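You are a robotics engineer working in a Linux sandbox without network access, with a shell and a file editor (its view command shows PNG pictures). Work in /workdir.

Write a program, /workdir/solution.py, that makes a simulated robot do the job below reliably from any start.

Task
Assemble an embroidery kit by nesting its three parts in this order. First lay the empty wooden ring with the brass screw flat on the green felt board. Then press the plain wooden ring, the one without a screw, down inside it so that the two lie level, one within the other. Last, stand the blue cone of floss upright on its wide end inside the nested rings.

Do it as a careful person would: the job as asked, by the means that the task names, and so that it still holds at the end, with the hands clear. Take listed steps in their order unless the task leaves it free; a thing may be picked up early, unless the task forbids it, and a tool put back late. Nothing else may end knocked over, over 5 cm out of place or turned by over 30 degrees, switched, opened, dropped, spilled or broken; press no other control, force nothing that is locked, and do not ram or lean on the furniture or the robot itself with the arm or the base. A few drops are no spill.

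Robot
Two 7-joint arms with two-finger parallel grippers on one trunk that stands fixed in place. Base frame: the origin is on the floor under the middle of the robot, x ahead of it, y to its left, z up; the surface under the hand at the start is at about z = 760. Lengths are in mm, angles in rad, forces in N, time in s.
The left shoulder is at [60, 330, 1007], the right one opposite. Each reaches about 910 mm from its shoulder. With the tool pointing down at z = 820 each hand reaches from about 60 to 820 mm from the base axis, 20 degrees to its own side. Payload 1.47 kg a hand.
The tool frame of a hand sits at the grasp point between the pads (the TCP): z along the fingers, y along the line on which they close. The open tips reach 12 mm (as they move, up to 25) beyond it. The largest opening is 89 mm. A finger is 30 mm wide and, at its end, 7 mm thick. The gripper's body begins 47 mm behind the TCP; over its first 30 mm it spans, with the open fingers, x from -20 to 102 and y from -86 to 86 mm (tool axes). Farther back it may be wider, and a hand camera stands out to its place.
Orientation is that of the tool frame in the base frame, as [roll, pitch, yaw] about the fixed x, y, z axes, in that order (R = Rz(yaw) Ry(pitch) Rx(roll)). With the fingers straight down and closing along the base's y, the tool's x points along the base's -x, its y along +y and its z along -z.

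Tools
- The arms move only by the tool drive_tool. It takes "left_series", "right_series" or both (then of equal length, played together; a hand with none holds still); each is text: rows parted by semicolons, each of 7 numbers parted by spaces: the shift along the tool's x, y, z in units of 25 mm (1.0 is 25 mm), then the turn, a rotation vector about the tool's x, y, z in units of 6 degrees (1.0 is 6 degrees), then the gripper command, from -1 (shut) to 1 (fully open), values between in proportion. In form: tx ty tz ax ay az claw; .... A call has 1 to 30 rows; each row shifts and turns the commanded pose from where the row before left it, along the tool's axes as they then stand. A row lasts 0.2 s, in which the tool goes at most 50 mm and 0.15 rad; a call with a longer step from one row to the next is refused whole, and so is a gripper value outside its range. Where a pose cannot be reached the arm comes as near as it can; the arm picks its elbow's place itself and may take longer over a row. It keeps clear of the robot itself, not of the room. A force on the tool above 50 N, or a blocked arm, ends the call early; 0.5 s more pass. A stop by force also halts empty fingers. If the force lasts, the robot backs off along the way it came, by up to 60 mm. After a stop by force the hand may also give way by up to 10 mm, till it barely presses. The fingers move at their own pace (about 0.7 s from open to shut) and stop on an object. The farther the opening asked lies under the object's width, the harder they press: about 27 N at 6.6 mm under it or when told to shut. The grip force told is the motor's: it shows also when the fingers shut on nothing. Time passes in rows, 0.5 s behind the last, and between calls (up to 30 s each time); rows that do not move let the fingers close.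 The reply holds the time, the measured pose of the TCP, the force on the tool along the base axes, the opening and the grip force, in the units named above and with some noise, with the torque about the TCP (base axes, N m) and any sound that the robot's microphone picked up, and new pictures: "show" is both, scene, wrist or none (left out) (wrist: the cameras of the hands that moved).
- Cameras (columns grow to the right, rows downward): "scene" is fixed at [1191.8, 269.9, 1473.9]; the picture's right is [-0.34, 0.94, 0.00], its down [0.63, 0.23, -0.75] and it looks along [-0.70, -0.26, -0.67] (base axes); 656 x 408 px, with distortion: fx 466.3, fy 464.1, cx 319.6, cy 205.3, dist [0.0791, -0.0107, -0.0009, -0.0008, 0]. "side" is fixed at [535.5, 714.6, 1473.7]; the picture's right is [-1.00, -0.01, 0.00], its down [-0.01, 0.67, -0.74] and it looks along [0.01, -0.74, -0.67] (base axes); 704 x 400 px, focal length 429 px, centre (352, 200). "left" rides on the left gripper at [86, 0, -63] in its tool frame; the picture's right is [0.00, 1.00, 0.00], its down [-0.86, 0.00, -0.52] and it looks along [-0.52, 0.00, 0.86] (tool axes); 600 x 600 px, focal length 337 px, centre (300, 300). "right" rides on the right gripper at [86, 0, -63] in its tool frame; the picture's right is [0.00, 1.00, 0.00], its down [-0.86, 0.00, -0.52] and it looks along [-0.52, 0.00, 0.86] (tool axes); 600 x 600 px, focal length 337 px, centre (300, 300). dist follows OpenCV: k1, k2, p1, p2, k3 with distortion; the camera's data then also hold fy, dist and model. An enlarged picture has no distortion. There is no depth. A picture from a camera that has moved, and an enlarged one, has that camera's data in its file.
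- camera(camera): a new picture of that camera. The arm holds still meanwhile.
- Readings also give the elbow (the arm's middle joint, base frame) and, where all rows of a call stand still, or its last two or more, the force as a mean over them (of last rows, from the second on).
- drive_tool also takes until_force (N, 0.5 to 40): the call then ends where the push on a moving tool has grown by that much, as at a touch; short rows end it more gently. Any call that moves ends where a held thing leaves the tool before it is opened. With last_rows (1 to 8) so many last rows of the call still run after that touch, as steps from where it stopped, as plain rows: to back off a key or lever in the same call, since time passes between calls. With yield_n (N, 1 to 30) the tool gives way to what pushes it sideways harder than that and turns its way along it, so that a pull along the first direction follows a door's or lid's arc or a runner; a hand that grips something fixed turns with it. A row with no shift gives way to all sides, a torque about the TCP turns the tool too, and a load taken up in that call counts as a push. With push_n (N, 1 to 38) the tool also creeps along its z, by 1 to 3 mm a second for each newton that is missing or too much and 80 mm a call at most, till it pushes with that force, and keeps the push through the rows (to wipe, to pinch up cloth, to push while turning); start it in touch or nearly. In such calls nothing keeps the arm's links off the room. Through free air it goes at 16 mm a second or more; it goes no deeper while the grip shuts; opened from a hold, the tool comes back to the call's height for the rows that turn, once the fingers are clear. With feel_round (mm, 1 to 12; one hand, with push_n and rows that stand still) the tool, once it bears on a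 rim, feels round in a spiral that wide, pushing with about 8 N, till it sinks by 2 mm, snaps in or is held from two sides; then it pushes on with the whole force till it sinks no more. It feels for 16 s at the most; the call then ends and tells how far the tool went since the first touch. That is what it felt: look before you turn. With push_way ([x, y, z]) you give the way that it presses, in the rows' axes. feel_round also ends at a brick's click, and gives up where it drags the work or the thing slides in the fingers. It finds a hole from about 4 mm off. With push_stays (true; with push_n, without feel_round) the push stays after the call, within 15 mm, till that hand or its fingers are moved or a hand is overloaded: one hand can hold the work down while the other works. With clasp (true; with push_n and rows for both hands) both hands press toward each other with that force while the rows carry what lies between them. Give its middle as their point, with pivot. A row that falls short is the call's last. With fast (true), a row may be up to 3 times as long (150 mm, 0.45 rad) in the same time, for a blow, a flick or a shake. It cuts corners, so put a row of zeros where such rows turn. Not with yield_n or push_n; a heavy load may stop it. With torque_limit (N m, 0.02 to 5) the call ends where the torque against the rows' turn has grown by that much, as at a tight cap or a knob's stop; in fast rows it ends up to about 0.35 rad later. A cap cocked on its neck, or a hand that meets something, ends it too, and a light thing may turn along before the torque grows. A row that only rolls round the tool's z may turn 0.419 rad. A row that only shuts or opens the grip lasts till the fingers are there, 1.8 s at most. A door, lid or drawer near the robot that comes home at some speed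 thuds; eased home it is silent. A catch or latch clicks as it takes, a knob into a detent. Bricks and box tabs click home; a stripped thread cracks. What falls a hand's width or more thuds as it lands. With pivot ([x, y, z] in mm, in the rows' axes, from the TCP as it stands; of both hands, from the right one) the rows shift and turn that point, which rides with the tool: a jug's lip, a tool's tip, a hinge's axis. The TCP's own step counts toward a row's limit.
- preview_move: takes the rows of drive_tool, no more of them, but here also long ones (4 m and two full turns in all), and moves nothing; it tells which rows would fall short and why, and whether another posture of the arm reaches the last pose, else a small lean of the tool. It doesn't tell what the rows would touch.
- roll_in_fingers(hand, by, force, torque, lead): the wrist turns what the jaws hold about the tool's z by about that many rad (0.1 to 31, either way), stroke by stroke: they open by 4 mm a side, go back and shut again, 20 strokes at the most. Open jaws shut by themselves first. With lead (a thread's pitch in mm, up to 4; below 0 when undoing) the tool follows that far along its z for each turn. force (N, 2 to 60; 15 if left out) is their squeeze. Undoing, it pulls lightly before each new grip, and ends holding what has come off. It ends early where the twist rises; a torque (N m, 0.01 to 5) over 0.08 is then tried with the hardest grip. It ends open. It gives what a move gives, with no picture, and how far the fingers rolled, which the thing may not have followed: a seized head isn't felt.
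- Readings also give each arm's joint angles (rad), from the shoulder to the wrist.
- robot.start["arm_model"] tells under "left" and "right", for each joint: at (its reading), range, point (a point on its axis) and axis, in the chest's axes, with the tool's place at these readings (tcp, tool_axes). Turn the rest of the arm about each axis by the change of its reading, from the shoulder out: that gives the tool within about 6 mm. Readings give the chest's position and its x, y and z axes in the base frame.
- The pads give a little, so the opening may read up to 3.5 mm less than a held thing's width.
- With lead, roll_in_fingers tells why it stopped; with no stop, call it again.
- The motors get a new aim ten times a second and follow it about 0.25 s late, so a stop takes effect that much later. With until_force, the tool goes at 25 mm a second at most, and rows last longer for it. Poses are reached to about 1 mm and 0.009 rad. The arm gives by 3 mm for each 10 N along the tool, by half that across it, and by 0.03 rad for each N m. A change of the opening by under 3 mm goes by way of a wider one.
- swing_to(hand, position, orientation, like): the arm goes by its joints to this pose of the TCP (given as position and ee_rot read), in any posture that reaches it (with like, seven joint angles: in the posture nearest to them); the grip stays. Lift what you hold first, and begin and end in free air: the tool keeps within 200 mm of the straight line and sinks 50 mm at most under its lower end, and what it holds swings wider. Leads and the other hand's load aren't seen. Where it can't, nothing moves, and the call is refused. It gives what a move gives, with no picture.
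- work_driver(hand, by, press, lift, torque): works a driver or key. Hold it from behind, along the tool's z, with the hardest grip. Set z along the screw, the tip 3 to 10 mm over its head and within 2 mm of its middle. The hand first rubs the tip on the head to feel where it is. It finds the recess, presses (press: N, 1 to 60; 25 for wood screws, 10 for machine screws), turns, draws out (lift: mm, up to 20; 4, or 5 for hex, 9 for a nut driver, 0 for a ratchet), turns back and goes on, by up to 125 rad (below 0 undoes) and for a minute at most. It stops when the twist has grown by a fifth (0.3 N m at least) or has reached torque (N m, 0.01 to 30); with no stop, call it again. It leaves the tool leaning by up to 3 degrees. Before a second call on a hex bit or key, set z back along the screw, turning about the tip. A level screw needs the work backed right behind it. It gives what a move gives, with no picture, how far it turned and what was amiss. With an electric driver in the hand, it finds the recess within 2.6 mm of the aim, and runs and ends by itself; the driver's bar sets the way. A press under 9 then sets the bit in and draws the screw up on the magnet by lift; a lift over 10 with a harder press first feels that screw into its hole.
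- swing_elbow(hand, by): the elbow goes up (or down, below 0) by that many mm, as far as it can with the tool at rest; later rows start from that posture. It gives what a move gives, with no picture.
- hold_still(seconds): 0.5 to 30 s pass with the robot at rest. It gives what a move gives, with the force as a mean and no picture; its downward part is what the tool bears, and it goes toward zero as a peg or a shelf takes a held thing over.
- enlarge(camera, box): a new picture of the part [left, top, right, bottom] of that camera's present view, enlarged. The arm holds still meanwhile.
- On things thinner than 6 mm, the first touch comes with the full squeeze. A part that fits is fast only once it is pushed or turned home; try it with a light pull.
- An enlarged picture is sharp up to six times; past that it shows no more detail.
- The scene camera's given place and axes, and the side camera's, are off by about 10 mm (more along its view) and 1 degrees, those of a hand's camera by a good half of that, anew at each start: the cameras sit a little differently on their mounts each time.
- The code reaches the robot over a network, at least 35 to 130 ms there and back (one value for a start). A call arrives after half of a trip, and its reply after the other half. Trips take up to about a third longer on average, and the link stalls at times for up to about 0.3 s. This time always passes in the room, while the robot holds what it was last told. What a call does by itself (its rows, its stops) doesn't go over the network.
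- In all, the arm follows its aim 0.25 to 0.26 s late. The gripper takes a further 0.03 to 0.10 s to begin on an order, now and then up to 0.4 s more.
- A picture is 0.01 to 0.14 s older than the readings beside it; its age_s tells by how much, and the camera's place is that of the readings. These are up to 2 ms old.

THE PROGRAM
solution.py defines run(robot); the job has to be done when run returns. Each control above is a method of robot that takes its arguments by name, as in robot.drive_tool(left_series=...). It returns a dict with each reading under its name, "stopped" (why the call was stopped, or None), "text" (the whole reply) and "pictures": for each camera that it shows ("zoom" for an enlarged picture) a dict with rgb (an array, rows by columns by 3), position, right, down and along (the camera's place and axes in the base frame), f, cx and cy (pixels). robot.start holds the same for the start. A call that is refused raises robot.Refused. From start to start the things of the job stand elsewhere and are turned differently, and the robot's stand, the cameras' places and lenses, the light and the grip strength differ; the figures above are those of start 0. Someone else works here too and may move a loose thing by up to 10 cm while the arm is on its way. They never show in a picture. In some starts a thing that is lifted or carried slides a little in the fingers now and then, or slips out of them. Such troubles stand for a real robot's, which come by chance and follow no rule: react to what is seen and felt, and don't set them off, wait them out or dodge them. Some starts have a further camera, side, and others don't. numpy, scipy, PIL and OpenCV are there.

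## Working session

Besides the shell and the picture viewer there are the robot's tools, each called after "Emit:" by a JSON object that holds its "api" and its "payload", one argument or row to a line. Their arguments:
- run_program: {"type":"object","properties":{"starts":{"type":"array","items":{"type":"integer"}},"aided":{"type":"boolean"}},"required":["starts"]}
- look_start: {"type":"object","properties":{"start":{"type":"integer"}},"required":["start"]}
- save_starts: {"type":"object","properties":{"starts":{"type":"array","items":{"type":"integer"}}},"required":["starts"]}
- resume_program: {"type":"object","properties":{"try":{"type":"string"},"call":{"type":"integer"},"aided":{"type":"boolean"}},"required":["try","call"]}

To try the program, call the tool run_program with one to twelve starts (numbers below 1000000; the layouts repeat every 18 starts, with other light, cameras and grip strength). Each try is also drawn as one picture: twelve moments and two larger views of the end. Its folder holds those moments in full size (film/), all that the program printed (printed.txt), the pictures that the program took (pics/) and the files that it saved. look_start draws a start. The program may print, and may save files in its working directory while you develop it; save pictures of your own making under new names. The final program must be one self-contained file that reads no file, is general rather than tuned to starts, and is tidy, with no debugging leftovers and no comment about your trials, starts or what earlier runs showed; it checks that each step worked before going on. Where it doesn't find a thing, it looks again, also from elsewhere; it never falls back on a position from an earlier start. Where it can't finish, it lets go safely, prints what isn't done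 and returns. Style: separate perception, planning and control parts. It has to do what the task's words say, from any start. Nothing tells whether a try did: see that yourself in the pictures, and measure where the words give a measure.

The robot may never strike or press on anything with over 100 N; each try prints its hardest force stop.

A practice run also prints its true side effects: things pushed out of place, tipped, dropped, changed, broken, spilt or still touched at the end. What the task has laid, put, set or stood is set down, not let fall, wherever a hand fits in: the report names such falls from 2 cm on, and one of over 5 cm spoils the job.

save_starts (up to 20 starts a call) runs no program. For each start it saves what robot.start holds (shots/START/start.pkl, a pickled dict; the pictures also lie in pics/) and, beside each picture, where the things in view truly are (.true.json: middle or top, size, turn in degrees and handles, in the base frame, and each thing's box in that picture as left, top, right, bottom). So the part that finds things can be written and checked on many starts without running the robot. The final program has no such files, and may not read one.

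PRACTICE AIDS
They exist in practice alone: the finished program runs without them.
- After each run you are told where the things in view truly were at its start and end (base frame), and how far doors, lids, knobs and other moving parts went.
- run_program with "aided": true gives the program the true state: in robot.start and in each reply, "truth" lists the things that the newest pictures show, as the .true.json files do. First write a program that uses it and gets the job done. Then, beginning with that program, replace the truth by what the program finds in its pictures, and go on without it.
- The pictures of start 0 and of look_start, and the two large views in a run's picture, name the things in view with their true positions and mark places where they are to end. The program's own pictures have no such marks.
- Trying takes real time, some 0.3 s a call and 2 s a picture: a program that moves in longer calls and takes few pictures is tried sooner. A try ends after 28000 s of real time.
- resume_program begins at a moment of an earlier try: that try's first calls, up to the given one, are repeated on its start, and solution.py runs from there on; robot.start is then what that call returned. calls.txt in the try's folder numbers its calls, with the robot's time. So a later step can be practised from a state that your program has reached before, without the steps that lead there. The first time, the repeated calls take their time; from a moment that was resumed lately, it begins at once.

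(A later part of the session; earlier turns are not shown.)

```bash
cd /workdir; cat dev/p0_head.py dev/p1_perception.py
```

```text
"""Assemble an embroidery kit: screw ring on the board, plain ring in it, cone in both.

The file has four parts: perception (pictures to poses), planning (poses to tool paths),
control (tool paths to robot calls) and the job that ties them together.

Lengths are in mm and angles in rad, in the base frame. A pose is the vector
[x, y, z, lean_x, lean_y, yaw]: a lean about a level axis, followed by a turn about the
vertical. With no lean a ring or the board lies flat, the cone stands and a tool points down.
"""
import itertools
from dataclasses import dataclass, field, replace

import cv2
import numpy as np
from scipy.ndimage import map_coordinates, uniform_filter1d
from scipy.optimize import least_squares
from scipy.spatial.transform import Rotation

# ======================================================================================
# Geometry and the parts of the kit
# ======================================================================================

UP = np.array([0.0, 0.0, 1.0])
FINGERS_DOWN = np.diag([-1.0, 1.0, -1.0])
TABLE_GUESS = 760.0
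FULL_OPENING = 89.0


class Setback(Exception):
    """A step did not go as planned; the job makes the hands safe and looks again."""


def make_pose(position, yaw=0.0, lean=(0.0, 0.0)):
    return np.array([*position, *lean, yaw], float)


def shifted(pose, shift):
    return pose + np.r_[shift, 0.0, 0.0, 0.0]


def at_height(pose, z):
    return shifted(pose, (z - pose[2]) * UP)


def heading(angle):
    """Level unit vector(s) at the given angle(s)."""
    return np.stack([np.cos(angle), np.sin(angle), np.zeros_like(angle)], axis=-1)


def bearing(vector):
    return np.arctan2(vector[1], vector[0])


def wrap(angle):
    return (angle + np.pi) % (2 * np.pi) - np.pi


def apart(a, b):
    """Level distance between two places."""
    return float(np.hypot(a[0] - b[0], a[1] - b[1]))


def rotation(vector):
    return cv2.Rodrigues(np.asarray(vector, float))[0]


def axes_of(pose):
    return rotation(pose[5] * UP) @ rotation([pose[3], pose[4], 0.0])


def tool_axes(pose):
    return axes_of(pose) @ FINGERS_DOWN


def slant(pose):
    return float(np.hypot(pose[3], pose[4]))


def lean_towards(direction):
    """The lean that takes the vertical into the given direction."""
    angle = np.arctan2(np.hypot(direction[0], direction[1]), direction[2])
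    return angle * heading(bearing(direction) + np.pi / 2)[:2]


def pose_from(position, axes, near_yaw=0.0):
    """The pose with these axes whose yaw lies within half a turn of near_yaw."""
    lean = np.r_[lean_towards(axes[:, 2]), 0.0]
    yaw = near_yaw + wrap(bearing((rotation(-lean) @ axes)[:, 0]) - near_yaw)
    return make_pose(position, yaw, (rotation(-yaw * UP) @ lean)[:2])


def tip_reach(opening):
    """How far the fingertips reach beyond the TCP at this opening."""
    return float(np.interp(opening, [0, 8, 24, 44, 66, 89], [24.4, 25.0, 25.2, 23.4, 19.5, 12.4]))


@dataclass(frozen=True)
class Ring:
    """A wooden ring. Its pose is that of its middle; its radius goes to the middle of the wall."""
    name: str
    radius: float
    half_wall: float = 2.0
    cue = "wood"
    half_height = 5.0
    rounding = 1.0
    angles = np.linspace(0, 2 * np.pi, 144, endpoint=False)

    def circle(self, pose, angles=angles, extra=0.0):
        return pose[:3] + (self.radius + extra) * heading(angles) @ axes_of(pose).T

    def outline(self, pose, eye):
        """Points, tangents and outward directions of the outer, then the inner silhouette."""
        axes = axes_of(pose)
        radial = np.tile(heading(self.angles), (2, 1))
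        side = np.repeat([1.0, -1.0], len(self.angles))
        sight = (eye - pose[:3]) @ axes - self.radius * radial
        normal = np.c_[sight[:, 2], -(sight * radial).sum(1)]
        normal *= (side / np.linalg.norm(normal, axis=1))[:, None]
        corner = np.array([self.half_wall, self.half_height]) - self.rounding
        edge = corner * np.sign(normal) + self.rounding * normal
        points = radial * (self.radius + edge[:, :1]) + edge[:, 1:] * UP
        outward = radial * normal[:, :1] + normal[:, 1:] * UP
        return pose[:3] + points @ axes.T, np.cross(UP, radial) @ axes.T, outward @ axes.T

    def pieces(self, pose):
        """Corner points of convex pieces that together enclose the ring."""
        angles = np.linspace(0, 2 * np.pi, 49)
        rise = (self.half_height + 0.6) * axes_of(pose)[:, 2]
        rims = np.array([self.circle(pose, angles, a * (self.half_wall + 0.6)) + b * rise
                         for a in (1, -1) for b in (1, -1)])
        return [rims[:, k:k + 2].reshape(-1, 3) for k in range(len(angles) - 1)]


class Board:
    """The felt board. Its pose is that of the middle of its underside."""
    name = "felt board"
    cue = "felt"
    half_size = np.array([79.9, 99.9])
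    thickness = 8.0
    edge_height = 5.8                       # the felt drops a little towards the edge

    def outline(self, pose, eye):
        """Points, tangents and outward directions of the silhouette."""
        axes = axes_of(pose)
        outward = np.repeat(heading(np.arange(4) * np.pi / 2), 40, axis=0)
        along = np.cross(UP, outward)
        spread = np.tile(np.linspace(-0.92, 0.92, 40), 4)[:, None]
        points = (outward + spread * along) * np.r_[self.half_size, 0.0]
        flank_hidden = (((eye - pose[:3]) @ axes - points) * outward).sum(1) < 0
        points[flank_hidden, 2] = self.edge_height
        return pose[:3] + points @ axes.T, along @ axes.T, outward @ axes.T

    def margin(self, pose, points):
        """How far inside the board's edge the points lie."""
        local = ((points - pose[:3]) @ axes_of(pose))[..., :2]
        return (self.half_size - np.abs(local)).min(axis=-1)


class Cone:
    """The cone of floss. Its pose is that of the middle of its wide end."""
    name = "blue cone"
    radius = 24.0
    height = 96.0
    floss = ((8.5, 23.3), (84.0, 15.8))     # height and radius of the winding's two ends
    taper = 0.2                             # width that the fingers feel it lose per unit of height
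    lying_lean = np.pi / 2 + 0.1
    footprint = (radius + 3) * heading(np.linspace(0, 2 * np.pi, 24))

    def winding(self, pose, eye):
        """The two rims of the winding, and the parts of them that the eye is sure to see."""
        axes = axes_of(pose)
        angles = np.linspace(-np.pi, np.pi, 37)
        rim = heading(bearing((eye - pose[:3]) @ axes) + angles)
        low, top = (pose[:3] + (radius * rim + height * UP) @ axes.T for height, radius in self.floss)
        return np.vstack([low, top]), np.vstack([low[np.abs(angles) < 1.6], top[np.abs(angles) < 0.9]])

    def pieces(self, pose):
        """Corner points of one convex piece that encloses the cone."""
        rim = heading(np.linspace(0, 2 * np.pi, 18))
        points = np.vstack([(self.radius + 2) * rim, 17 * rim + (self.height + 2) * UP])
        return [pose[:3] + points @ axes_of(pose).T]

    def along(self, pose, height):
        """Point(s) of the axis at this height over the wide end."""
        return pose[:3] + np.multiply.outer(height, axes_of(pose)[:, 2])


OUTER = Ring("ring with the screw", 67.85)
INNER = Ring("plain ring", 62.6)
BOTH = Ring("pair of nested rings", 65.2, 4.6)
BOARD = Board()
CONE = Cone()


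@dataclass
class World:
    """What this run's pictures have shown so far."""
    table: float = TABLE_GUESS
    poses: dict = field(default_factory=dict)
    screw: float = None                     # bearing of the screw from its ring's middle
    misses: list = field(default_factory=list)      # tool poses at which a grip did not serve
    fallen: object = None                   # a part that left the fingers and has yet to be set down

    @property
    def felt(self):
        return self.table + BOARD.thickness

    @property
    def rim(self):
        """Height of the top of a ring that lies on the board."""
        return self.felt + 2 * Ring.half_height

    def updated(self, poses):
        return replace(self, poses={**self.poses, **poses})

    def others(self, thing):
        """The poses of the rings and the cone, leaving one thing out."""
        return {other: pose for other, pose in self.poses.items() if other not in (thing, BOARD)}

    def ground(self, points):
        """Height of the table or the board under the points."""
        if BOARD not in self.poses:
            return np.full(np.shape(points)[:-1], self.table)
        return np.where(BOARD.margin(self.poses[BOARD], points) > 0, self.felt, self.table)

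    def laid_flat(self, ring, place):
        """The pose of a ring that lies flat at this place."""
        pose = make_pose(place[:3])
        return at_height(pose, self.ground(ring.circle(pose)).max() + ring.half_height)

    def settled(self, ring, pose):
        """A ring's measured pose, set flat on the ground if that is how it lies."""
        flat = self.laid_flat(ring, pose)
        return flat if slant(pose) < 0.03 and abs(pose[2] - flat[2]) < 4 else pose

    def surface(self, points, without):
        """Height of the ground or the rings' walls at the points, leaving one thing out."""
        height = self.ground(points)
        for ring, pose in self.others(without).items():
            if ring is not CONE:
                off_wall = np.abs(np.linalg.norm((points - pose[:3])[..., :2], axis=-1) - ring.radius)
                top = np.maximum(height, pose[2] + ring.half_height)
                height = np.where(off_wall < ring.half_wall + 2, top, height)
        return height


# ======================================================================================
# Perception
# ======================================================================================

MAP_CORNER = np.array([240.0, -780.0])      # the part of the table that is searched
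MAP_SIZE = np.array([800.0, 1560.0])
MOUNT_SPREAD = np.array([7.0, 7.0, 9.0, 0.012, 0.012, 0.012])
CLIPPED = 248                               # a colour channel this high is overexposed
SURE_SHARE = 0.55                           # of a ring's outline: more than one of its two edges
NEARBY = 190.0                              # farther from the camera's aim, things are not measured

# How far a fit may move each entry of a ring's pose, and of the cone's.
FLAT = [20, 20, 2.5, 0.012, 0.012, 0]
LOOSE = [20, 20, 12, 0.25, 0.25, 0]
UPRIGHT = [80, 80, 0, 0, 0, 0]
LEANING = [80, 80, 12, 0.5, 0.5, 0]
LYING = [80, 80, 14, 0, 0.35, 2]


def ramp(value, low, high):
    return np.clip((value - low) / (high - low), 0, 1).astype(np.float32)


def map_points(cell, height):
    """The points of the table map, indexed by x, then y."""
    x, y = (MAP_CORNER[k] + np.arange(0, MAP_SIZE[k], cell) for k in (0, 1))
    return np.stack(np.broadcast_arrays(x[:, None], y[None, :], height), axis=-1)


def correlate(image, kernel):
    return cv2.filter2D(image.astype(np.float32), -1, kernel.astype(np.float32),
                        borderType=cv2.BORDER_CONSTANT)


class Lens:
    """Where a picture was taken from. A mount is a shift and a turn in the camera's own axes."""

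    def __init__(self, picture, mount=np.zeros(6)):
        self.picture = picture
        given = np.array([picture["right"], picture["down"], picture["along"]])
        self.eye = np.asarray(picture["position"], float) + mount[:3] @ given
        self.axes = rotation(mount[3:]) @ given
        self.focal = np.array([picture["f"], picture.get("fy", picture["f"])])
        self.centre = np.array([picture["cx"], picture["cy"]]) - 0.5
        self.dist = picture.get("dist")

    def project(self, points):
        local = (points - self.eye) @ self.axes.T
        flat = np.clip(local[..., :2] / np.maximum(local[..., 2:], 1.0), -20, 20)
        if self.dist is not None:
            k1, k2, p1, p2, k3 = self.dist
            x, y = flat[..., 0], flat[..., 1]
            r2 = np.minimum(x * x + y * y, 1.5)
            tangential = np.stack([2 * p1 * x * y + p2 * (r2 + 2 * x * x),
                                   2 * p2 * x * y + p1 * (r2 + 2 * y * y)], axis=-1)
            flat = flat * (1 + r2 * (k1 + r2 * (k2 + r2 * k3)))[..., None] + tangential
        return flat * self.focal + self.centre

    def ray_at(self, pixel, height):
        """The point at this height that a pixel shows, leaving distortion aside."""
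        ray = np.r_[(pixel - self.centre) / self.focal, 1.0] @ self.axes
        return self.eye + ray * (height - self.eye[2]) / min(ray[2], -1e-3)


def table_colour(picture):
    """The colour of the bare table in this camera, against which all colours are judged."""
    rgb = picture["rgb"]
    points = map_points(4.0, TABLE_GUESS)[44:120, 70:-70].reshape(-1, 3)
    pixels = np.round(Lens(picture).project(points)).astype(int)
    pixels = pixels[((pixels >= 0) & (pixels < rgb.shape[1::-1])).all(axis=1)]
    colours = rgb[pixels[:, 1], pixels[:, 0]] if len(pixels) > 800 else rgb.reshape(-1, 3)
    brightness = colours.sum(axis=1)
    white = np.median(colours[brightness >= np.median(brightness)], axis=0)
    shaded = colours[(brightness > 0.8 * white.sum()) & (colours.max(axis=1) < CLIPPED)]
    if white.max() < CLIPPED or len(shaded) < 30:
        return white
    hue = np.median(shaded, axis=0)         # an overexposed table shows its hue only in the shade
    return hue * (white / hue).max()


class View(Lens):
    """A picture, with how wooden, felt-green and blue each pixel is, and which pixels are hidden."""

    def __init__(self, picture, white, mount=np.zeros(6)):
        super().__init__(picture, mount)
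        colour = (picture["rgb"] / white).astype(np.float32)
        self.colour = np.where(picture["rgb"] < CLIPPED, colour, colour.max(axis=2, keepdims=True))
        red, blue, lit = self.hues(0.6)
        self.cues = {
            "wood": ramp(red, 0.09, 0.19) * ramp(-blue, 0.08, 0.20),
            "tinge": ramp(red - blue, 0.10, 0.35) * ramp(red, 0.0, 0.08),
            "felt": ramp(-red, 0.06, 0.14) * ramp(-blue, -0.25, -0.15),
            "bare": ramp(-np.hypot(red, blue), -0.11, -0.07) * ramp(lit, 0.45, 0.6),
        }
        red, blue, lit = self.hues(1.3)     # the floss is finely striped
        self.cues["blue"] = ramp(blue + 0.3 * red, 0.12, 0.18) * ramp(-red, 0.0, 0.06) * ramp(lit, 0.06, 0.12)
        self.hidden = np.zeros(red.shape, np.uint8)
        self.hidden[[0, -1], :] = self.hidden[:, [0, -1]] = 1

    def hues(self, blur):
        """How much redder and bluer than green each pixel is, and how bright."""
        colour = cv2.GaussianBlur(self.colour, (0, 0), blur)
        logs = np.log(colour + 0.02)
        return logs[..., 0] - logs[..., 1], logs[..., 2] - logs[..., 1], colour.max(axis=2)

    def sample(self, image, pixels):
        return map_coordinates(image, [pixels[..., 1], pixels[..., 0]], order=1,
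                               mode="nearest", output=np.float32)

    def read(self, cue, points, hidden=None):
        """A cue at these points, and whether each of them is in sight."""
< truncated lines 358-435 >
...step in (-2, 0, 2)], axis=0)
    found = in_sight & (drop.max(axis=1) > 0.5) & (view.sample(hidden, window).max(axis=1) == 0)
    pixels = start + offsets[:, None] * normals
    return Edges(np.flatnonzero(found), pixels[found], normals[found], int(in_sight.sum()))


def fit_edges(view, shape, guess, limits, reaches=(10, 6, 3), hidden=None):
    """Move a shape onto its edges, changing each entry of its pose by no more than its limit."""
    hidden = view.hidden if hidden is None else hidden
    limits, change = np.asarray(limits, float), np.zeros(6)
    for reach in reaches:
        edges = trace(view, shape, guess + change * limits, reach, hidden)
        change = least_squares(
            lambda c: np.r_[edges.misfit(view, shape, guess + np.tanh(c) * limits), 2 * c],
            np.arctanh(np.clip(change, -0.9, 0.9)), loss="soft_l1" if reach > 8 else "cauchy",
            f_scale=max(0.6, reach / 6), max_nfev=20).x
        change = np.tanh(change)
    pose = guess + change * limits
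    return Fit(pose, edges, int((np.abs(edges.misfit(view, shape, pose)) < 1.2).sum()))


def peaks(score, cell, height, least, count):
    """The best places of a map of scores, well apart from each other."""
    score, found = score.copy(), []
    while len(found) < count and score.max() > least:
        i, j = np.unravel_index(score.argmax(), score.shape)
        found.append((float(score[i, j]), np.r_[MAP_CORNER + cell * np.array([i, j]), height]))
        cv2.circle(score, (int(j), int(i)), int(12 / cell), 0, -1)
    return found


def spot_board(view, table):
    """Score and rough pose of the likeliest board in a picture, or None."""
    cell = 4.0
    felt, seen = view.read("felt", map_points(cell, table + BOARD.thickness))
    evidence = 2 * felt - seen
    span = np.arange(-40, 41) * cell
    offsets = np.stack(np.broadcast_arrays(span[:, None], span[None, :], 0.0), axis=-1)
    found = []
    for yaw in np.arange(0, np.pi, np.pi / 30):
        margin = BOARD.margin(make_pose(np.zeros(3), yaw), offsets)
        body = (margin > 0) & (np.linalg.norm(offsets, axis=-1) > 45)
        border = (margin <= 0) & (margin > -16)
        score = correlate(evidence, body) + correlate(np.minimum(-evidence, 0.3), border)
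        found += [(value, make_pose(place, yaw))
                  for value, place in peaks(score / body.sum(), cell, table, 0.25, 1)]
    return max(found, key=lambda item: item[0], default=None)


def find_board(view, table, known=None, hidden=None, calibrated=True):
    """The board's fit, at its known pose if it is still there, or None."""
    limits = [40, 40, 2.5, 0.012, 0.012, 0.3] if calibrated else [40, 40, 30, 0.05, 0.05, 0.3]
    if known is not None:
        fit = fit_edges(view, BOARD, at_height(make_pose(known[:3], known[5]), table), limits, hidden=hidden)
        if fit.holds(30, 0.7):
            return fit
    likeliest = spot_board(view, table)
    fit = likeliest and fit_edges(view, BOARD, likeliest[1], limits, (20, 10, 5, 3), hidden)
    return fit if fit and fit.holds(30, 0.55) else None


def solve_mount(sightings, table):
    """A hand camera's true mount from its views of the board.

    Returns the mount, the board's pose and a misfit in pixels that is large if even one side
    of the board disagrees in one view, as when the board was moved meanwhile.
    """
    def misfits(values):
        result = []
        for view, fit in sightings:
            yaw = values[8] + np.pi * np.round((fit.pose[5] - values[8]) / np.pi)
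            result.append(fit.edges.misfit(Lens(view.picture, values[:6]), BOARD,
                                           make_pose([*values[6:8], table], yaw)))
        return result

    values = np.r_[np.zeros(6), sightings[-1][1].pose[[0, 1, 5]]]
    for loss in ("soft_l1", "cauchy"):
        values = least_squares(lambda v: np.concatenate([*misfits(v), v[:6] / MOUNT_SPREAD]), values,
                               loss=loss, f_scale=0.6, x_scale=np.r_[MOUNT_SPREAD, 10, 10, 0.02]).x
    return (values[:6], make_pose([*values[6:8], table], values[8]),
            max(np.percentile(np.abs(m), 85) for m in misfits(values)))


def spot_rings(view, ring, height, hidden=None, count=4):
    """Scores and rough places of empty rings of about this size at this height."""
    cell = 2.0
    wood, seen = view.read("tinge", map_points(cell, height), hidden)
    span = np.arange(-45, 46) * cell
    off_wall = np.abs(np.hypot(span[:, None], span[None, :]) - ring.radius)
    wall, beside = off_wall < 2, (off_wall > 11) & (off_wall < 16)
    score = (correlate(wood, wall) / np.maximum(correlate(seen, wall), 0.55 * wall.sum())
             - correlate(wood, beside) / np.maximum(correlate(seen, beside), 0.3 * beside.sum()))
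    return peaks(score, cell, height, 0.25, count)


def could_rest(ring, pose, world):
    """Whether a ring in this pose touches something and sinks into nothing."""
    underside = ring.circle(pose) - ring.half_height * UP
    return ((underside[:, 2] - world.ground(underside)).min() > -3.5
            and (underside[:, 2] - world.surface(underside, without=ring)).min() < 3.5)


def find_ring(view, ring, world, hidden, near, guesses=()):
    """The best fit of this ring where it rests near a place, or None.

    A ring of another size fits only at a height at which nothing could rest, which rules it out.
    """
    options = []
    places = [*guesses, *(place for _, place in spot_rings(view, ring, world.table + 10, hidden))]
    for place in (place for place in places if apart(place, near) < NEARBY):
        fit = fit_edges(view, ring, world.laid_flat(ring, place), FLAT, hidden=hidden)
        if fit.holds(55, 0.35):
            options.append((fit.share + 0.08, fit))
        if fit.share < 0.85:
            fit = fit_edges(view, ring, at_height(make_pose(place[:3]), world.ground(place[:3]) + 10),
                            LOOSE, hidden=hidden)
            if fit.holds(55, 0.6) and could_rest(ring, fit.pose, world):
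                options.append((fit.share, fit))
    return max(options, key=lambda option: option[0], default=(0, None))[1]


def find_rings(view, world, hidden, near):
    """The poses of the rings near a place, be they apart, nested or one on the other."""
    known = [world.poses[OUTER]] if OUTER in world.poses else []
    fits = [find_ring(view, shape, world, hidden, near, known) for shape in (OUTER, BOTH)]
    outer = max(filter(None, fits), key=lambda fit: fit.share, default=None)
    if outer:
        scene = world.updated({OUTER: outer.pose})
        inner = find_ring(view, INNER, scene, hidden | view.hiding({OUTER: outer.pose}), near, [outer.pose])
        if inner and apart(inner.pose, outer.pose) < OUTER.radius + INNER.radius:
            outer = find_ring(view, OUTER, world, hidden | view.hiding({INNER: inner.pose}), near, [outer.pose])
    if outer is None or outer.share <= SURE_SHARE:
        inner = find_ring(view, INNER, world, hidden, near)
    return {ring: fit.pose for ring, fit in ((OUTER, outer), (INNER, inner)) if fit and fit.share > SURE_SHARE}


def ring_shows_at(view, ring, pose, hidden):
    """Whether there is wood at most of the places in sight where the ring should be."""
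    wood, seen = view.read("wood", ring.circle(pose), hidden)
    return wood.sum() >= 0.5 * seen.sum()


def find_screw(view, world):
    """Bearing of the brass screw that sticks out of its ring, or None."""
    angles = np.radians(np.arange(0, 360, 2))
    outside = np.array([OUTER.circle(world.poses[OUTER], angles, extra) for extra in (5.5, 7.0, 8.5)])
    pixels = view.project(outside)
    colour = np.stack([view.sample(view.colour[..., k], pixels) for k in range(3)], axis=-1) + 0.02
    brass = ramp(np.log(colour[..., 1] / colour[..., 2]), 0.15, 0.35)
    brass *= view.sample(view.hiding(world.others(None)), pixels) == 0
    profile = uniform_filter1d(brass.mean(axis=0), 9, mode="wrap")
    return float(angles[profile.argmax()]) if profile.max() > 0.12 else None


def fit_held_ring(view, ring, guess, grip_point, hidden):
    """The pose of a ring in the fingers, allowing for its having slid or swung there, or None."""
    fit = fit_edges(view, ring, guess, LOOSE, (8, 5, 3), hidden)
    if fit.share < 0.7:
        axes, swung = axes_of(guess), []
        swings = np.linspace(-0.5, 0.5, 21)
        for about_x, about_y, sink in itertools.product(swings, swings, (-3.0, 0.0, 3.0)):
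            swing = rotation([about_x, about_y, 0.0])
            middle = grip_point + swing @ (guess[:3] - grip_point) + sink * UP
            pose = make_pose(middle, 0.0, lean_towards(swing @ axes[:, 2]))
            wood, seen = view.read("wood", ring.circle(pose), hidden)
            swung.append((wood.sum() / max(seen.sum(), 50), pose))
        again = fit_edges(view, ring, max(swung, key=lambda option: option[0])[1], LOOSE,
                          (16, 10, 5, 3), hidden)
        fit = max(fit, again, key=lambda option: option.share)
    return fit.pose if fit.holds(45, 0.5) else None


class BlueBlob:
    """A blue patch, described by how far it extends in each direction of the picture."""
    directions = heading(np.linspace(0, 2 * np.pi, 36, endpoint=False))[:, :2]

    def __init__(self, view, pixels):
        self.view, self.middle = view, pixels.mean(axis=0)
        hull = cv2.convexHull(pixels.astype(np.int32))[:, 0].astype(float)
        extents = hull @ self.directions.T
        self.extents = extents.max(axis=0) + 0.5
        self.size = np.sqrt(len(pixels))
        self.free = view.sample(cv2.dilate(view.hidden, np.ones((7, 7))), hull[extents.argmax(axis=0)]) == 0

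    def misfit(self, pose):
        """Misfit of the cone at this pose, in hundredths of the patch's size.

        The patch spans at least the winding's near side and at most the whole of it.
        """
        most, least = ((self.view.project(points) @ self.directions.T).max(axis=0) - self.extents
                       for points in CONE.winding(pose, self.view.eye))
        return (np.minimum(most, 0) + np.maximum(least, 0) * self.free) * 100 / self.size

    def fit(self, pose_at, freedoms):
        """The typical misfit and the best pose; pose_at takes one value of about 1 per freedom."""
        result = least_squares(lambda c: np.r_[self.misfit(pose_at(c)), 2 * c], np.zeros(freedoms),
                               loss="soft_l1", f_scale=2.0, max_nfev=40)
        return float(np.sqrt(2 * result.cost / len(self.directions))), pose_at(result.x)

    def fit_standing(self, ground, limits):
        guess = at_height(make_pose(self.view.ray_at(self.middle, ground + 40)), ground)
        return self.fit(lambda c: guess + np.tanh(c) * limits, 6)

    def fit_lying(self, ground, yaw):
        middle = self.view.ray_at(self.middle, ground + CONE.radius)
        guess = make_pose(middle - 40 * heading(yaw), yaw, (0.0, CONE.lying_lean))
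        return self.fit(lambda c: guess + np.tanh(c) * LYING, 6)


def blue_blobs(view, count=4):
    """The largest blue patches. Pieces that lie close together count as one."""
    mask = ((view.cues["blue"] > 0.5) & (view.hidden == 0)).astype(np.uint8)
    mask = cv2.morphologyEx(mask, cv2.MORPH_OPEN, np.ones((3, 3)))
    labels = cv2.connectedComponents(cv2.morphologyEx(mask, cv2.MORPH_CLOSE, np.ones((5, 5))))[1] * mask
    areas = np.bincount(labels.ravel())[1:]
    return [BlueBlob(view, np.argwhere(labels == k + 1)[:, ::-1])
            for k in np.argsort(-areas)[:count] if areas[k] > 80]


def find_cone(view, world, tolerance=4.0):
    """Misfit and pose of the cone, be it upright, leaning on an edge or lying; or None."""
    found = []
    for blob in blue_blobs(view):
        middle = view.ray_at(blob.middle, world.table + 40)
        if blob.free.mean() < 0.6 or np.any(np.abs(middle[:2] - MAP_CORNER - MAP_SIZE / 2) > MAP_SIZE / 2):
            continue
        ground = float(world.ground(middle))
        found.append(blob.fit_standing(ground, UPRIGHT))
        if found[-1][0] > 1.5 and blob.free.all():
            fits = [blob.fit_lying(ground, yaw) for yaw in np.arange(6) * np.pi / 3]
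            leaning = blob.fit_standing(ground, LEANING)
            if np.ptp(world.surface(leaning[1][:3] + CONE.footprint, without=CONE)) > 3:
                fits.append(leaning)
            found += [(misfit + 0.7, pose) for misfit, pose in fits]
    best = min(found, key=lambda item: item[0], default=None)
    return best if best and best[0] < tolerance else None


def fit_held_cone(view, guess, tool):
    """The pose of the cone in the fingers: the guess, unless it is clearly seen to have slid or swung."""
    axes, axis = axes_of(tool), axes_of(guess)[:, 2]

    def pose_at(change):
        swing = rotation(0.05 * change[3] * axes[:, 1] + 0.03 * change[4] * np.cross(axes[:, 1], axis))
        place = tool[:3] + swing @ (guess - tool)[:3] + axes @ (change[:3] * [4, 2, 5])
        return make_pose(place, 0.0, lean_towards(swing @ axis))

    for slack, blob in itertools.product((1, 4), blue_blobs(view, count=2)):
        misfit, pose = blob.fit(lambda change: pose_at(slack * change), 5)
        if misfit < 0.9:
            return pose
    return guess


def find_all(view, world, place):
    """The poses of the kit's parts that a calibrated view shows near a place."""
    found = {}
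    board = find_board(view, world.table, world.poses.get(BOARD))
    if board:
        found[BOARD] = at_height(make_pose(board.pose[:3], board.pose[5]), world.table)
    cone = find_cone(view, world.updated(found))
    if cone:
        found[CONE] = cone[1]
    world = world.updated(found)
    hidden = view.hiding({CONE: world.poses[CONE]} if CONE in world.poses else {})
    found.update(find_rings(view, world, hidden, place))
    return {thing: pose for thing, pose in found.items() if apart(pose, place) < NEARBY}


def spot(thing, views, world):
    """Rough poses of a thing from distant or uncalibrated views, the likeliest first."""
    votes = []
    for view in views:
        if thing is BOARD:
            votes += filter(None, [spot_board(view, world.table)])
        elif thing is CONE:
            found = find_cone(view, world, tolerance=9.0)
            votes += [(1 / (1 + found[0]), found[1])] if found else []
        else:
            votes += [(score ** 2, make_pose(place))
                      for score, place in spot_rings(view, thing, world.table + 7)]
    places = []
    while votes:
        backing = [sum(score for score, other in votes if apart(pose, other) < 45) + own
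                   for own, pose in votes]
        places.append(votes[int(np.argmax(backing))][1])
        votes = [vote for vote in votes if apart(vote[1], places[-1]) >= 45]
    return places


def free_places(view, table, radius):
    """Places with bare table all round them in this view."""
    cell = 8.0
    points = map_points(cell, table)
    bare = (view.read("bare", points)[0] > 0.5).astype(np.uint8)
    return points[cv2.distanceTransform(bare, cv2.DIST_L2, 5) * cell > radius]
```

```bash
cd /workdir; cat dev/p2_planning.py
```

```text
# ======================================================================================
# Planning
# ======================================================================================

SAFE_HEIGHT = 140.0                         # of the TCP over the table: clear of all that stands there
CARRY_HEIGHT = 36.0                         # of a carried thing's underside over the table
WRIST_CLEARANCE = 95.0                      # of the wrist's middle over the table
RING_OPENING = 24.0
GRIP_DEPTH = {OUTER: 7.5, BOTH: 7.5, INNER: 4.5}    # the plain ring's lower half must be free to enter
CONE_GRIP_HEIGHT = 64.0
LYING_CONE_OPENING = 66.0
CONE_PAUSES = (160.0, 100.0)                # from the rings' middle: before the board, before their rim
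ELBOW_ROOM = 70.0                           # bare table that is wanted round the middle of a set-down cone

# Balls (x, y, z, radius in tool axes) that enclose a hand with nearly shut fingers.
HAND_BALLS = np.array([(0, 0, 5, 28), (0, 0, -25, 35), (0, 45, -55, 30), (0, -45, -55, 30),
                       (0, 0, -95, 55), (50, 0, -75, 28), (86, 0, -68, 26), (-40, 0, -120, 35)], float)


class Arm:
    """What one arm can reach, and where its camera looks."""

    def __init__(self, start, side):
        model, chest = start["arm_model"][side], np.array(start["chest axes"])
        joints = np.array(start["chest position"]) + np.array(model["point"]) @ chest
        tool = measured_pose(start, side)
        self.side = side
        self.shoulder = joints[1]
        self.length = np.linalg.norm(joints[3] - joints[1]) + np.linalg.norm(joints[5] - joints[3])
        wrist = (joints[5] - tool[:3]) @ tool_axes(tool)
        self.wrist_back, self.wrist_aside = -wrist[2], np.hypot(wrist[0], wrist[1])
        # The last joint limits the tool's yaw, counted from the way the arm points.
        spin = np.sign(np.array(model["axis"][6]) @ chest @ UP)
        self.yaw_window = np.sort(tool[5] - bearing(tool[:3] - self.shoulder)
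                                  + spin * (np.array(model["range"][6]) - model["at"][6]))
        camera = Lens(start["pictures"][side])
        self.eye = (camera.eye - tool[:3]) @ axes_of(tool)
        self.sight = (camera.axes[2] - 0.16 * camera.axes[1]) @ axes_of(tool)   # just over the fingers

    def yaws(self, place, margin=0.4):
        low, high = bearing(place[:3] - self.shoulder) + self.yaw_window
        return np.linspace(low + margin, high - margin, 28)

    def strain(self, tool):
        """0 for an easy pose, growing as the arm stretches or folds, infinite if it cannot be taken."""
        lean = rotation([*lean_towards(axes_of(tool)[:, 2]), 0.0])
        outward = heading(bearing(tool[:3] - self.shoulder))
        wrist = tool[:3] + lean @ (self.wrist_back * UP - self.wrist_aside * outward)
        reach = np.linalg.norm(wrist - self.shoulder)
        if reach > self.length - 8 or wrist[2] < TABLE_GUESS + WRIST_CLEARANCE:
            return np.inf
        return max(0.0, reach + 80 - self.length, 270 - reach) / 35

    def parking(self, table, yaw):
        place = np.array([self.shoulder[0] + 250, 1.7 * self.shoulder[1], table + 260])
        return make_pose(place, np.clip(yaw, *self.yaws(place, margin=0.7)[[0, -1]]))


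def measured_pose(reply, side, near_yaw=0.0):
    axes = Rotation.from_euler("xyz", reply[f"{side}_ee_rot"]).as_matrix()
    return pose_from(reply[f"{side}_position"], axes @ FINGERS_DOWN, near_yaw)


@dataclass
class Grip:
    """Where a held thing's origin and axis lie relative to the tool."""
    offset: np.ndarray
    axis: np.ndarray

    @classmethod
    def between(cls, tool, pose):
        return cls((pose[:3] - tool[:3]) @ axes_of(tool), axes_of(pose)[:, 2] @ axes_of(tool))

    def thing(self, tool):
        """The thing's pose when the tool is there."""
        axes = axes_of(tool)
        return make_pose(tool[:3] + axes @ self.offset, 0.0, lean_towards(axes @ self.axis))

    def tool(self, stop):
        """The tool pose that holds the thing upright at a stop: its place, with the tool's yaw."""
        tool = make_pose(stop[:3], stop[5], -lean_towards(self.axis))
        return shifted(tool, -axes_of(tool) @ self.offset)

    def slid(self, length):
        """The grip after the thing has slid this far down its own axis."""
        return Grip(self.offset - length * self.axis, self.axis)


@dataclass
class Transfer:
    """A way to move a thing."""
    pick: np.ndarray                        # the tool's pose as it grips
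    lifted: np.ndarray                      # the same, clear of the ground
    route: list                             # the thing's stops in the air
    path: list                              # all the poses that the tool has to reach


def above(tool, table):
    return at_height(tool, max(tool[2], table + SAFE_HEIGHT))


def is_lying(cone):
    return slant(cone) > 0.8


def underside(thing):
    """Height of a flat or standing thing's origin over what it rests on."""
    return 0.0 if thing is CONE else thing.half_height


def landing(thing, place, yaw, world):
    """The stop at which the thing rests, flat or standing, at the place."""
    return make_pose([*place[:2], world.ground(place[:3]) + underside(thing)], yaw)


def viewpoints(arm, target, distance, yaw, tilt, table):
    """Tool poses that aim the hand's camera at the target, nearest to the wished yaw first."""
    outward = bearing(target[:3] - arm.shoulder)
    options = []
    for option, lean_out in itertools.product(arm.yaws(target, margin=0.5), (0.0, 0.2, 0.4, 0.6)):
        lean = lean_out * heading(outward - option - np.pi / 2)[:2] + [0.0, -tilt]
        tool = make_pose(target[:3], option, lean)
        sight = axes_of(tool) @ arm.sight
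        tool = shifted(tool, -axes_of(tool) @ arm.eye - distance * sight)
        tool = shifted(tool, sight * max(table + SAFE_HEIGHT - tool[2], 0) / sight[2])
        if sight[2] < -0.7:
            options.append((abs(option - yaw) + 3 * lean_out + arm.strain(tool), tool))
    return [tool for cost, tool in sorted(options, key=lambda item: item[0]) if cost < np.inf]


def board_spot(arm, board):
    """A point on the felt, a little nearer to the arm than the board's middle."""
    return board[:3] + 40 * heading(bearing(arm.shoulder - board[:3])) + BOARD.thickness * UP


def fingertips(tool, openings):
    """Points of the fingers' ends at each of the openings."""
    local = [(x, sign * (opening / 2 + y), tip_reach(opening)) for opening in openings
             for sign in (1, -1) for y in (0, 3.5, 7) for x in (-15, -7, 0, 7, 15)]
    return tool[:3] + np.array(local) @ tool_axes(tool).T


def raised_clear(tool, openings, world, thing):
    """The tool pose, raised as far as needed to keep the fingertips off what lies there."""
    tips = fingertips(tool, openings)
    return shifted(tool, UP * max(0.0, (world.surface(tips, without=thing) + 1.2 - tips[:, 2]).max()))


def ring_pinch(ring, pose, yaw, side, world):
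    """The tool pose that pinches the ring's wall squarely on that side, and how deep it gets hold."""
    square = pose_from(ring.circle(pose, yaw + side * np.pi / 2), axes_of(pose) @ rotation(yaw * UP), yaw)
    wished = shifted(square, (ring.half_height - GRIP_DEPTH[ring] + tip_reach(6)) * axes_of(pose)[:, 2])
    tool = raised_clear(wished, (6, 15, RING_OPENING), world, ring)
    return tool, GRIP_DEPTH[ring] - (tool[2] - wished[2])


def ring_picks(arm, ring, world):
    """Costs and poses of the ways to pinch a ring, away from the screw and rather on the near side."""
    pose = world.poses[ring]
    for yaw, side in itertools.product(arm.yaws(pose), (1, -1)):
        tool, depth = ring_pinch(ring, pose, yaw, side, world)
        angle = bearing(tool[:3] - pose[:3])
        cost = np.cos(angle) + 0.5 * (GRIP_DEPTH[ring] - depth)
        if ring is not INNER and world.screw is not None:
            from_screw = abs(wrap(angle - world.screw))
            cost += np.inf if from_screw < 0.65 else 0.4 * (from_screw > np.pi - 0.3)
        if depth > 3.2:
            yield cost, tool


def cone_picks(arm, world):
    """Costs and poses of the ways to grip the cone across its axis."""
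    pose = world.poses[CONE]
    if not is_lying(pose):
        tilts = (0.0, 0.3, 0.45, 0.6, 0.72, -0.5, -0.8, -1.0)
        for yaw, tilt in itertools.product(arm.yaws(pose, margin=0.25), tilts):
            yield 2 * abs(tilt - 0.3), make_pose(CONE.along(pose, CONE_GRIP_HEIGHT), yaw, (0.0, -tilt))
        return
    low, high = arm.yaws(pose, margin=0.1)[[0, -1]]
    yaws = bearing(axes_of(pose)[:, 2]) + np.pi * np.arange(-4, 5)
    for yaw, tilt in itertools.product(yaws[(low < yaws) & (yaws < high)], (0.0, 0.35, -0.95, -1.05)):
        tool = make_pose(CONE.along(pose, 52.0), yaw, (0.0, -tilt))
        yield abs(tilt), raised_clear(tool, (36, 50, LYING_CONE_OPENING), world, CONE)


def routes(thing, start, end):
    """Ways through the air: straight, bent to either side, or over the top of the cone.

    The cone itself pauses before each edge that it has to clear, to be raised if it has slid down.
    """
    middle, length = (start + end) / 2, apart(start, end)
    aside = np.cross(UP, heading(bearing(end[:3] - start[:3])))
    pauses = [end + (start - end) * left / length for left in CONE_PAUSES if thing is CONE and left < length - 20]
    yield [start, *pauses, end]
    for bend in (60, -60, 120, -120):
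        yield [start, shifted(middle, bend * aside), end]
    yield [shifted(start, 85 * UP), shifted(end, 85 * UP)]


def cone_clearance(path, grip, ring, world):
    """The least gap between the cone and the hand or its ring along the path."""
    if CONE not in world.poses or ring is CONE:
        return np.inf
    heights = np.linspace(10, CONE.height - 10, 6)
    cone, cone_radii = CONE.along(world.poses[CONE], heights), np.interp(heights, [0, 96], [25, 16])
    gap = np.inf
    for start, end in zip(path, path[1:]):
        for tool in np.linspace(start, end, 3 + int(np.linalg.norm(end[:3] - start[:3]) / 25)):
            balls = tool[:3] + HAND_BALLS[:, :3] @ tool_axes(tool).T
            distances = np.linalg.norm(balls[:, None] - cone, axis=-1) - HAND_BALLS[:, 3:] - cone_radii
            gap = min(gap, distances.min())
            if grip is not None:
                rim = ring.circle(grip.thing(tool), ring.angles[::4])
                gap = min(gap, (np.linalg.norm(rim[:, None] - cone, axis=-1) - 4 - cone_radii).min())
    return gap


def transfers(arm, thing, target, yaw_now, world):
    """Ways for this arm to bring a thing upright to the target, the best first."""
    pose, table = world.poses[thing], world.table
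    height = table + CARRY_HEIGHT + underside(thing)
    options = []
    for cost, pick in cone_picks(arm, world) if thing is CONE else ring_picks(arm, thing, world):
        cost += 0.15 * abs(pick[5] - yaw_now) + arm.strain(pick)
        cost += sum(apart(pick, miss) < 35 and abs(wrap(pick[5] - miss[5])) < 0.5 for miss in world.misses)
        grip = Grip.between(pick, pose)
        if cost == np.inf or not -0.75 < -lean_towards(grip.axis)[1] < 1.35:
            continue
        for yaw in arm.yaws(target):
            end = make_pose([*target[:2], height], yaw)
            tool = grip.tool(end)
            extra = 0.4 * abs(yaw - pick[5]) + arm.strain(tool)
            if thing is INNER and world.screw is not None:
                extra += 1.0 * (abs(wrap(bearing(tool[:3] - target[:3]) - world.screw)) < 0.5)
            if extra < np.inf:
                options.append((cost + extra, pick, grip, end))
    options.sort(key=lambda option: option[0])
    for wanted, detours in ((30.0, 1), (8.0, 5), (4.0, 6)):
        for _, pick, grip, end in options:
            place = grip.tool(landing(thing, target, end[5], world))
            arrival, departure = [above(pick, table), pick], [place, above(place, table)]
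            if min(cone_clearance(leg, None, thing, world) for leg in (arrival, departure)) < wanted:
                continue
            start = make_pose([*pose[:2], height], end[5] if is_lying(pose) else pick[5])
            for route in itertools.islice(routes(thing, start, end), detours):
                tools = [grip.tool(stop) for stop in route]
                if cone_clearance([pick, *tools, place], grip, thing, world) > wanted:
                    lifted = shifted(pick, np.clip(tools[0][2] - pick[2], 20, 40) * UP)
                    yield Transfer(pick, lifted, route, [*arrival, lifted, *tools, *departure])
                    break


def press_points(arm, yaw, world):
    """Sets of three tool poses whose shut fingertips rest on the nested rings, the most spread first."""
    pose = world.poses[INNER]
    yaw = np.clip(yaw, *arm.yaws(pose, margin=0.7)[[0, -1]])
    for spread in (2.1, 1.8, 1.5, 1.2, 0.8, 0.4):
        angles = bearing(arm.shoulder - pose[:3]) + spread * np.array([-1, 0, 1])
        yield [at_height(make_pose(point, yaw), world.rim + tip_reach(0.0))
               for point in INNER.circle(pose, angles, extra=1.0)]


def cone_is_in_the_way(ring, goal, world):
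    """Whether the cone is so close to a ring or to its goal that it may hinder the hand."""
    return CONE in world.poses and any(apart(world.poses[CONE], world.poses[thing]) < 2 * OUTER.radius
                                       for thing in (ring, goal))


def handover_places(arms, places):
    """Some of the places, those that both arms reach most easily first."""
    ranked = sorted(places, key=lambda place: max(apart(place, arm.shoulder) for arm in arms))
    return ranked[:60:12]


def choose_arm(arms, thing, place, target):
    """The side of the arm that reaches the place, and if it can the target, with most ease."""
    extra = 150.0 if thing is CONE else 55.0

    def cost(arm):
        limit = arm.length + arm.wrist_aside + extra
        there, onward = apart(place, arm.shoulder), apart(target, arm.shoulder)
        return there > limit, max(there, onward)

    return min(arms, key=cost).side
```

```bash
cd /workdir; cat dev/p3_control.py; cat dev/pics.py; cat dev/build.sh
```

```text
# ======================================================================================
# Control
# ======================================================================================

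FREE_STEP, CARRY_STEP, CLOSE_STEP, FEEL_STEP = 38.0, 22.0, 12.0, 2.0    # per row
TURN_STEP = 0.12
TOUCH_FORCE = 4.0
EMPTY_GAP = 2.0                             # fingers that shut this far hold nothing


def claw_for(opening):
    return 2 * opening / FULL_OPENING - 1


def series(poses, claw):
    """The rows that lead the tool through the poses."""
    rows = []
    for start, end in zip(poses, poses[1:]):
        axes = tool_axes(start)
        turn = Rotation.from_matrix(axes.T @ tool_axes(end)).as_rotvec(degrees=True)
        rows.append(" ".join(f"{v:.5f}" for v in (*((end - start)[:3] @ axes / 25), *(turn / 6), claw)))
    return ";".join(rows)


def steps_needed(start, end, step, turn):
    change = end - start
    return max(1, int(np.ceil(max(np.linalg.norm(change[:3]) / step, np.linalg.norm(change[3:]) / turn))))


class Hand:
    """One arm with its gripper and camera. A move that does not arrive raises a Setback."""

    def __init__(self, robot, side):
        self.robot, self.side = robot, side
        self.arm = Arm(robot.start, side)
        self.white = table_colour(robot.start["pictures"][side])
        self.mount = None
        self.pose = self.aim = measured_pose(robot.start, side)
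        self.opening = robot.start[f"{side}_finger_gap"]
        self.claw = claw_for(FULL_OPENING)
        self.load = None                    # the thing in the fingers
        self.grip = None
        self.parked = False

    def _drive(self, poses, **options):
        reply = self.robot.drive_tool(**{f"{self.side}_series": series(poses, self.claw)}, **options)
        miss = measured_pose(reply, self.side, poses[-1][5]) - poses[-1]
        arrived = np.linalg.norm(miss[:3]) < 6 and np.linalg.norm(miss[3:]) < 0.04
        self.pose = measured_pose(reply, self.side, poses[-1][5] if arrived else poses[len(poses) // 2][5])
        # Rows count from the commanded pose, which the reading shows only roughly.
        self.aim = poses[-1] + 0.5 * miss if arrived and not reply["stopped"] else self.pose
        before, self.opening = self.opening, reply[f"{self.side}_finger_gap"]
        self.parked = False
        if self.load is not None and self.opening <= EMPTY_GAP:
            raise Setback(f"the {self.load.name} has left the fingers")
        if self.load is CONE:
            self.grip = self.grip.slid((before - self.opening) / CONE.taper)
        return reply["stopped"], arrived

    def reaches(self, path):
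        """Whether the arm can follow the path from where it is."""
        poses = [self.aim]
        for goal in path:
            poses += list(np.linspace(poses[-1], goal, steps_needed(poses[-1], goal, 250, 0.8) + 1)[1:])
        try:
            reply = self.robot.preview_move(**{f"{self.side}_series": series(poses, self.claw)})
        except self.robot.Refused:
            return False
        return "fall short" not in reply["text"]

    def move(self, goal, step=FREE_STEP, must_arrive=True):
        """Go straight to a pose, easing in and out."""
        turn = TURN_STEP if self.load is None else 0.6 * TURN_STEP
        for legs in range(-(-steps_needed(self.aim, goal, step, turn) // 25), 0, -1):
            end = self.aim + (goal - self.aim) / legs
            count = steps_needed(self.aim, end, step, turn)
            pace = np.r_[0.35, 0.7, np.ones(count - 1), 0.6, 0.25] if count > 1 else np.array([0.7, 0.3])
            shares = np.r_[0.0, np.cumsum(pace) / pace.sum(), 1.0]
            stopped, arrived = self._drive(self.aim + np.outer(shares, end - self.aim))
            if stopped or (must_arrive and not arrived):
                raise Setback(f"the {self.side} hand did not arrive: {stopped or 'out of reach'}")

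    def lower(self, depth, force=TOUCH_FORCE):
        """Feel straight down by at most this much. True if the tool touched something."""
        goal = shifted(self.aim, -depth * UP)
        poses = np.linspace(self.aim, goal, min(steps_needed(self.aim, goal, FEEL_STEP, 1), 30) + 1)
        stopped, arrived = self._drive(poses, until_force=force)
        if not (stopped or arrived):
            raise Setback(f"the {self.side} hand cannot reach that low")
        return bool(stopped)

    def feel_height(self, point):
        """The height of the surface at about this point, from a light touch with the shut fingers."""
        self.claw = claw_for(0.0)
        self.move(make_pose(point + (tip_reach(0.0) + 25) * UP, self.aim[5]), CARRY_STEP)
        if not self.lower(50):
            raise Setback(f"the {self.side} hand feels no surface")
        return self.pose[2] - tip_reach(0.0)

    def bring(self, stop, step=CARRY_STEP):
        """Move the load, upright, to a stop, gaining any height first."""
        self.lift_to(self.grip.tool(stop)[2])
        self.move(self.grip.tool(stop), step)

    def nudge(self, shift):
        self.move(shifted(self.aim, shift), CLOSE_STEP)

    def open_to(self, opening):
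        self.load = self.grip = None
        self.claw = claw_for(opening)
        self._drive([self.aim, self.aim])

    def lift_to(self, height, step=CLOSE_STEP):
        """Go straight up to this height, or as near to it as the arm reaches."""
        if self.aim[2] < height - 4:
            self.move(at_height(self.aim, height), step, must_arrive=False)

    def rise(self, table):
        self.lift_to(table + SAFE_HEIGHT, CARRY_STEP)

    def view(self, picture=None):
        """A new picture from this hand's camera, or the given one, ready for measuring."""
        picture = picture or self.robot.camera(camera=self.side)["pictures"][self.side]
        view = View(picture, self.white, np.zeros(6) if self.mount is None else self.mount)
        view.hide_fingers(self.pose, self.opening, slack=12.0 if self.mount is None else 2.5)
        return view

    def look_at(self, target, table, distance=250.0, yaw=None, tilt=0.0):
        """Aim the camera at a place on the table and take a picture; None if it is out of reach."""
        self.rise(table)
        self.claw = claw_for(FULL_OPENING)
        options = viewpoints(self.arm, np.r_[target[:2], table], distance,
                             self.aim[5] if yaw is None else yaw, tilt, table)
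        tool = next((tool for tool in options[:40:2] if self.reaches([tool])), None)
        if tool is None:
            return None
        self.move(tool)
        if self.opening < FULL_OPENING - 3:
            self.open_to(FULL_OPENING)
        return self.view()

    def park(self, table):
        if not self.parked:
            self.rise(table)
            self.move(self.arm.parking(table, self.aim[5]))
            self.parked = True


import sys,glob,json,numpy as np,cv2
from PIL import Image
ims=[]
for k in sys.argv[2:]:
    f=glob.glob(f'/workdir/runs/{sys.argv[1]}/pics/{int(k):03d}_*.png')[0]
    a=np.array(Image.open(f).convert('RGB'))[:600,:600]; im=np.zeros((600,600,3),np.uint8); im[:a.shape[0],:a.shape[1]]=a
    cv2.putText(im,k,(5,25),0,0.8,(255,0,0),2); ims.append(cv2.resize(im,(480,480),interpolation=cv2.INTER_AREA))
    j=json.load(open(f[:-3]+'json')); print(k,np.round(j['position'],1),np.round(j['along'],2),np.round(j['right'],2))
while len(ims)%3 and len(ims)>3: ims.append(np.zeros_like(ims[0]))
Image.fromarray(np.vstack([np.hstack(ims[i:i+3]) for i in range(0,len(ims),3)])).save('/tmp/sheet.png')
#!/bin/bash
cd /workdir/dev
cat p0_head.py p1_perception.py p2_planning.py p3_control.py p4_job.py > final.py
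cat p0_head.py p1_perception.py > perc.py
cat final.py "$@" > ../solution.py
python3 -m py_compile ../solution.py
```

```bash
cd /workdir; wc -l runs/038_start404/calls.txt; awk '{print substr($0,1,150)}' runs/038_start404/calls.txt | sed -n 95,175p; ls runs/038_start404/pics | head -100 | tr '\n' ' '
```

```text
1354 runs/038_start404/calls.txt
95 171.1 s drive_tool
96 174.7 s drive_tool
97 175.7 s drive_tool
98 178.0 s drive_tool
99 178.1 s preview_move
100 180.3 s drive_tool
101 180.4 s camera
102 182.2 s preview_move
103 185.1 s drive_tool
104 185.2 s camera
105 188.2 s preview_move
106 190.2 s drive_tool
107 192.3 s drive_tool
108 192.4 s camera
109 194.3 s drive_tool
110 196.3 s drive_tool
111 197.4 s drive_tool
112 199.9 s drive_tool
113 202.1 s drive_tool
114 202.1 s preview_move
115 205.5 s drive_tool
116 205.5 s camera
117 207.3 s preview_move
118 210.4 s drive_tool
119 210.5 s camera
120 212.3 s preview_move
121 216.4 s drive_tool
122 216.5 s camera
123 219.6 s preview_move
124 221.4 s drive_tool
125 223.5 s drive_tool
126 223.6 s camera
127 225.5 s drive_tool
128 227.6 s drive_tool
129 228.6 s drive_tool
130 230.6 s drive_tool
131 232.7 s drive_tool
132 232.8 s preview_move
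133 236.2 s drive_tool
134 236.2 s camera
135 238.1 s preview_move
136 241.2 s drive_tool
137 241.3 s camera
138 243.6 s preview_move
139 247.8 s drive_tool
140 247.8 s camera
141 252.0 s preview_move
142 253.8 s drive_tool
143 255.9 s drive_tool
144 256.0 s camera
145 257.9 s drive_tool
146 259.9 s drive_tool
147 261.1 s drive_tool
148 263.2 s drive_tool
149 263.3 s camera
150 264.6 s drive_tool
151 269.5 s drive_tool
152 270.7 s drive_tool
153 271.9 s drive_tool
154 271.9 s camera
155 274.0 s drive_tool
156 274.1 s camera
157 276.0 s drive_tool
158 277.1 s drive_tool
159 279.5 s drive_tool
160 280.6 s drive_tool
161 281.6 s drive_tool
162 283.9 s drive_tool
163 284.0 s preview_move
164 286.0 s drive_tool
165 286.0 s camera
166 287.9 s preview_move
167 288.0 s preview_move
168 288.0 s preview_move
169 288.1 s preview_move
170 290.4 s drive_tool
171 292.5 s drive_tool
172 295.7 s drive_tool
173 297.4 s drive_tool
174 299.6 s drive_tool
175 302.8 s drive_tool
000_left.json 000_left.png 000_right.json 000_right.png 000_scene.json 000_scene.png 000_side.json 000_side.png 004_scene.json 004_scene.png 005_side.json 005_side.png 009_right.json 009_right.png 013_right.json 013_right.png 021_right.json 021_right.png 024_right.json 024_right.png 029_right.json 029_right.png 037_right.json 037_right.png 040_right.json 040_right.png 044_right.json 044_right.png 048_right.json 048_right.png 051_right.json 051_right.png 056_right.json 056_right.png 063_right.json 063_right.png 070_right.json 070_right.png 074_right.json 074_right.png 077_right.json 077_right.png 082_right.json 082_right.png 088_right.json 088_right.png 095_right.json 095_right.png 099_right.json 099_right.png 1000_right.json 1000_right.png 1002_scene.json 1002_scene.png 1003_side.json 1003_side.png 1006_right.json 1006_right.png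 1010_left.json 1010_left.png 1013_left.json 1013_left.png 1017_right.json 1017_right.png 1020_right.json 1020_right.png 1024_left.json 1024_left.png 1028_left.json 1028_left.png 102_right.json 102_right.png 1031_left.json 1031_left.png 1035_right.json 1035_right.png 1038_right.json 1038_right.png 1041_right.json 1041_right.png 1043_scene.json 1043_scene.png 1044_side.json 1044_side.png 1047_right.json 1047_right.png 1051_left.json 1051_left.png 1054_left.json 1054_left.png 1058_right.json 1058_right.png 1061_right.json 1061_right.png 1065_left.json 1065_left.png 1069_left.json 1069_left.png 1072_left.json 1072_left.png 
```

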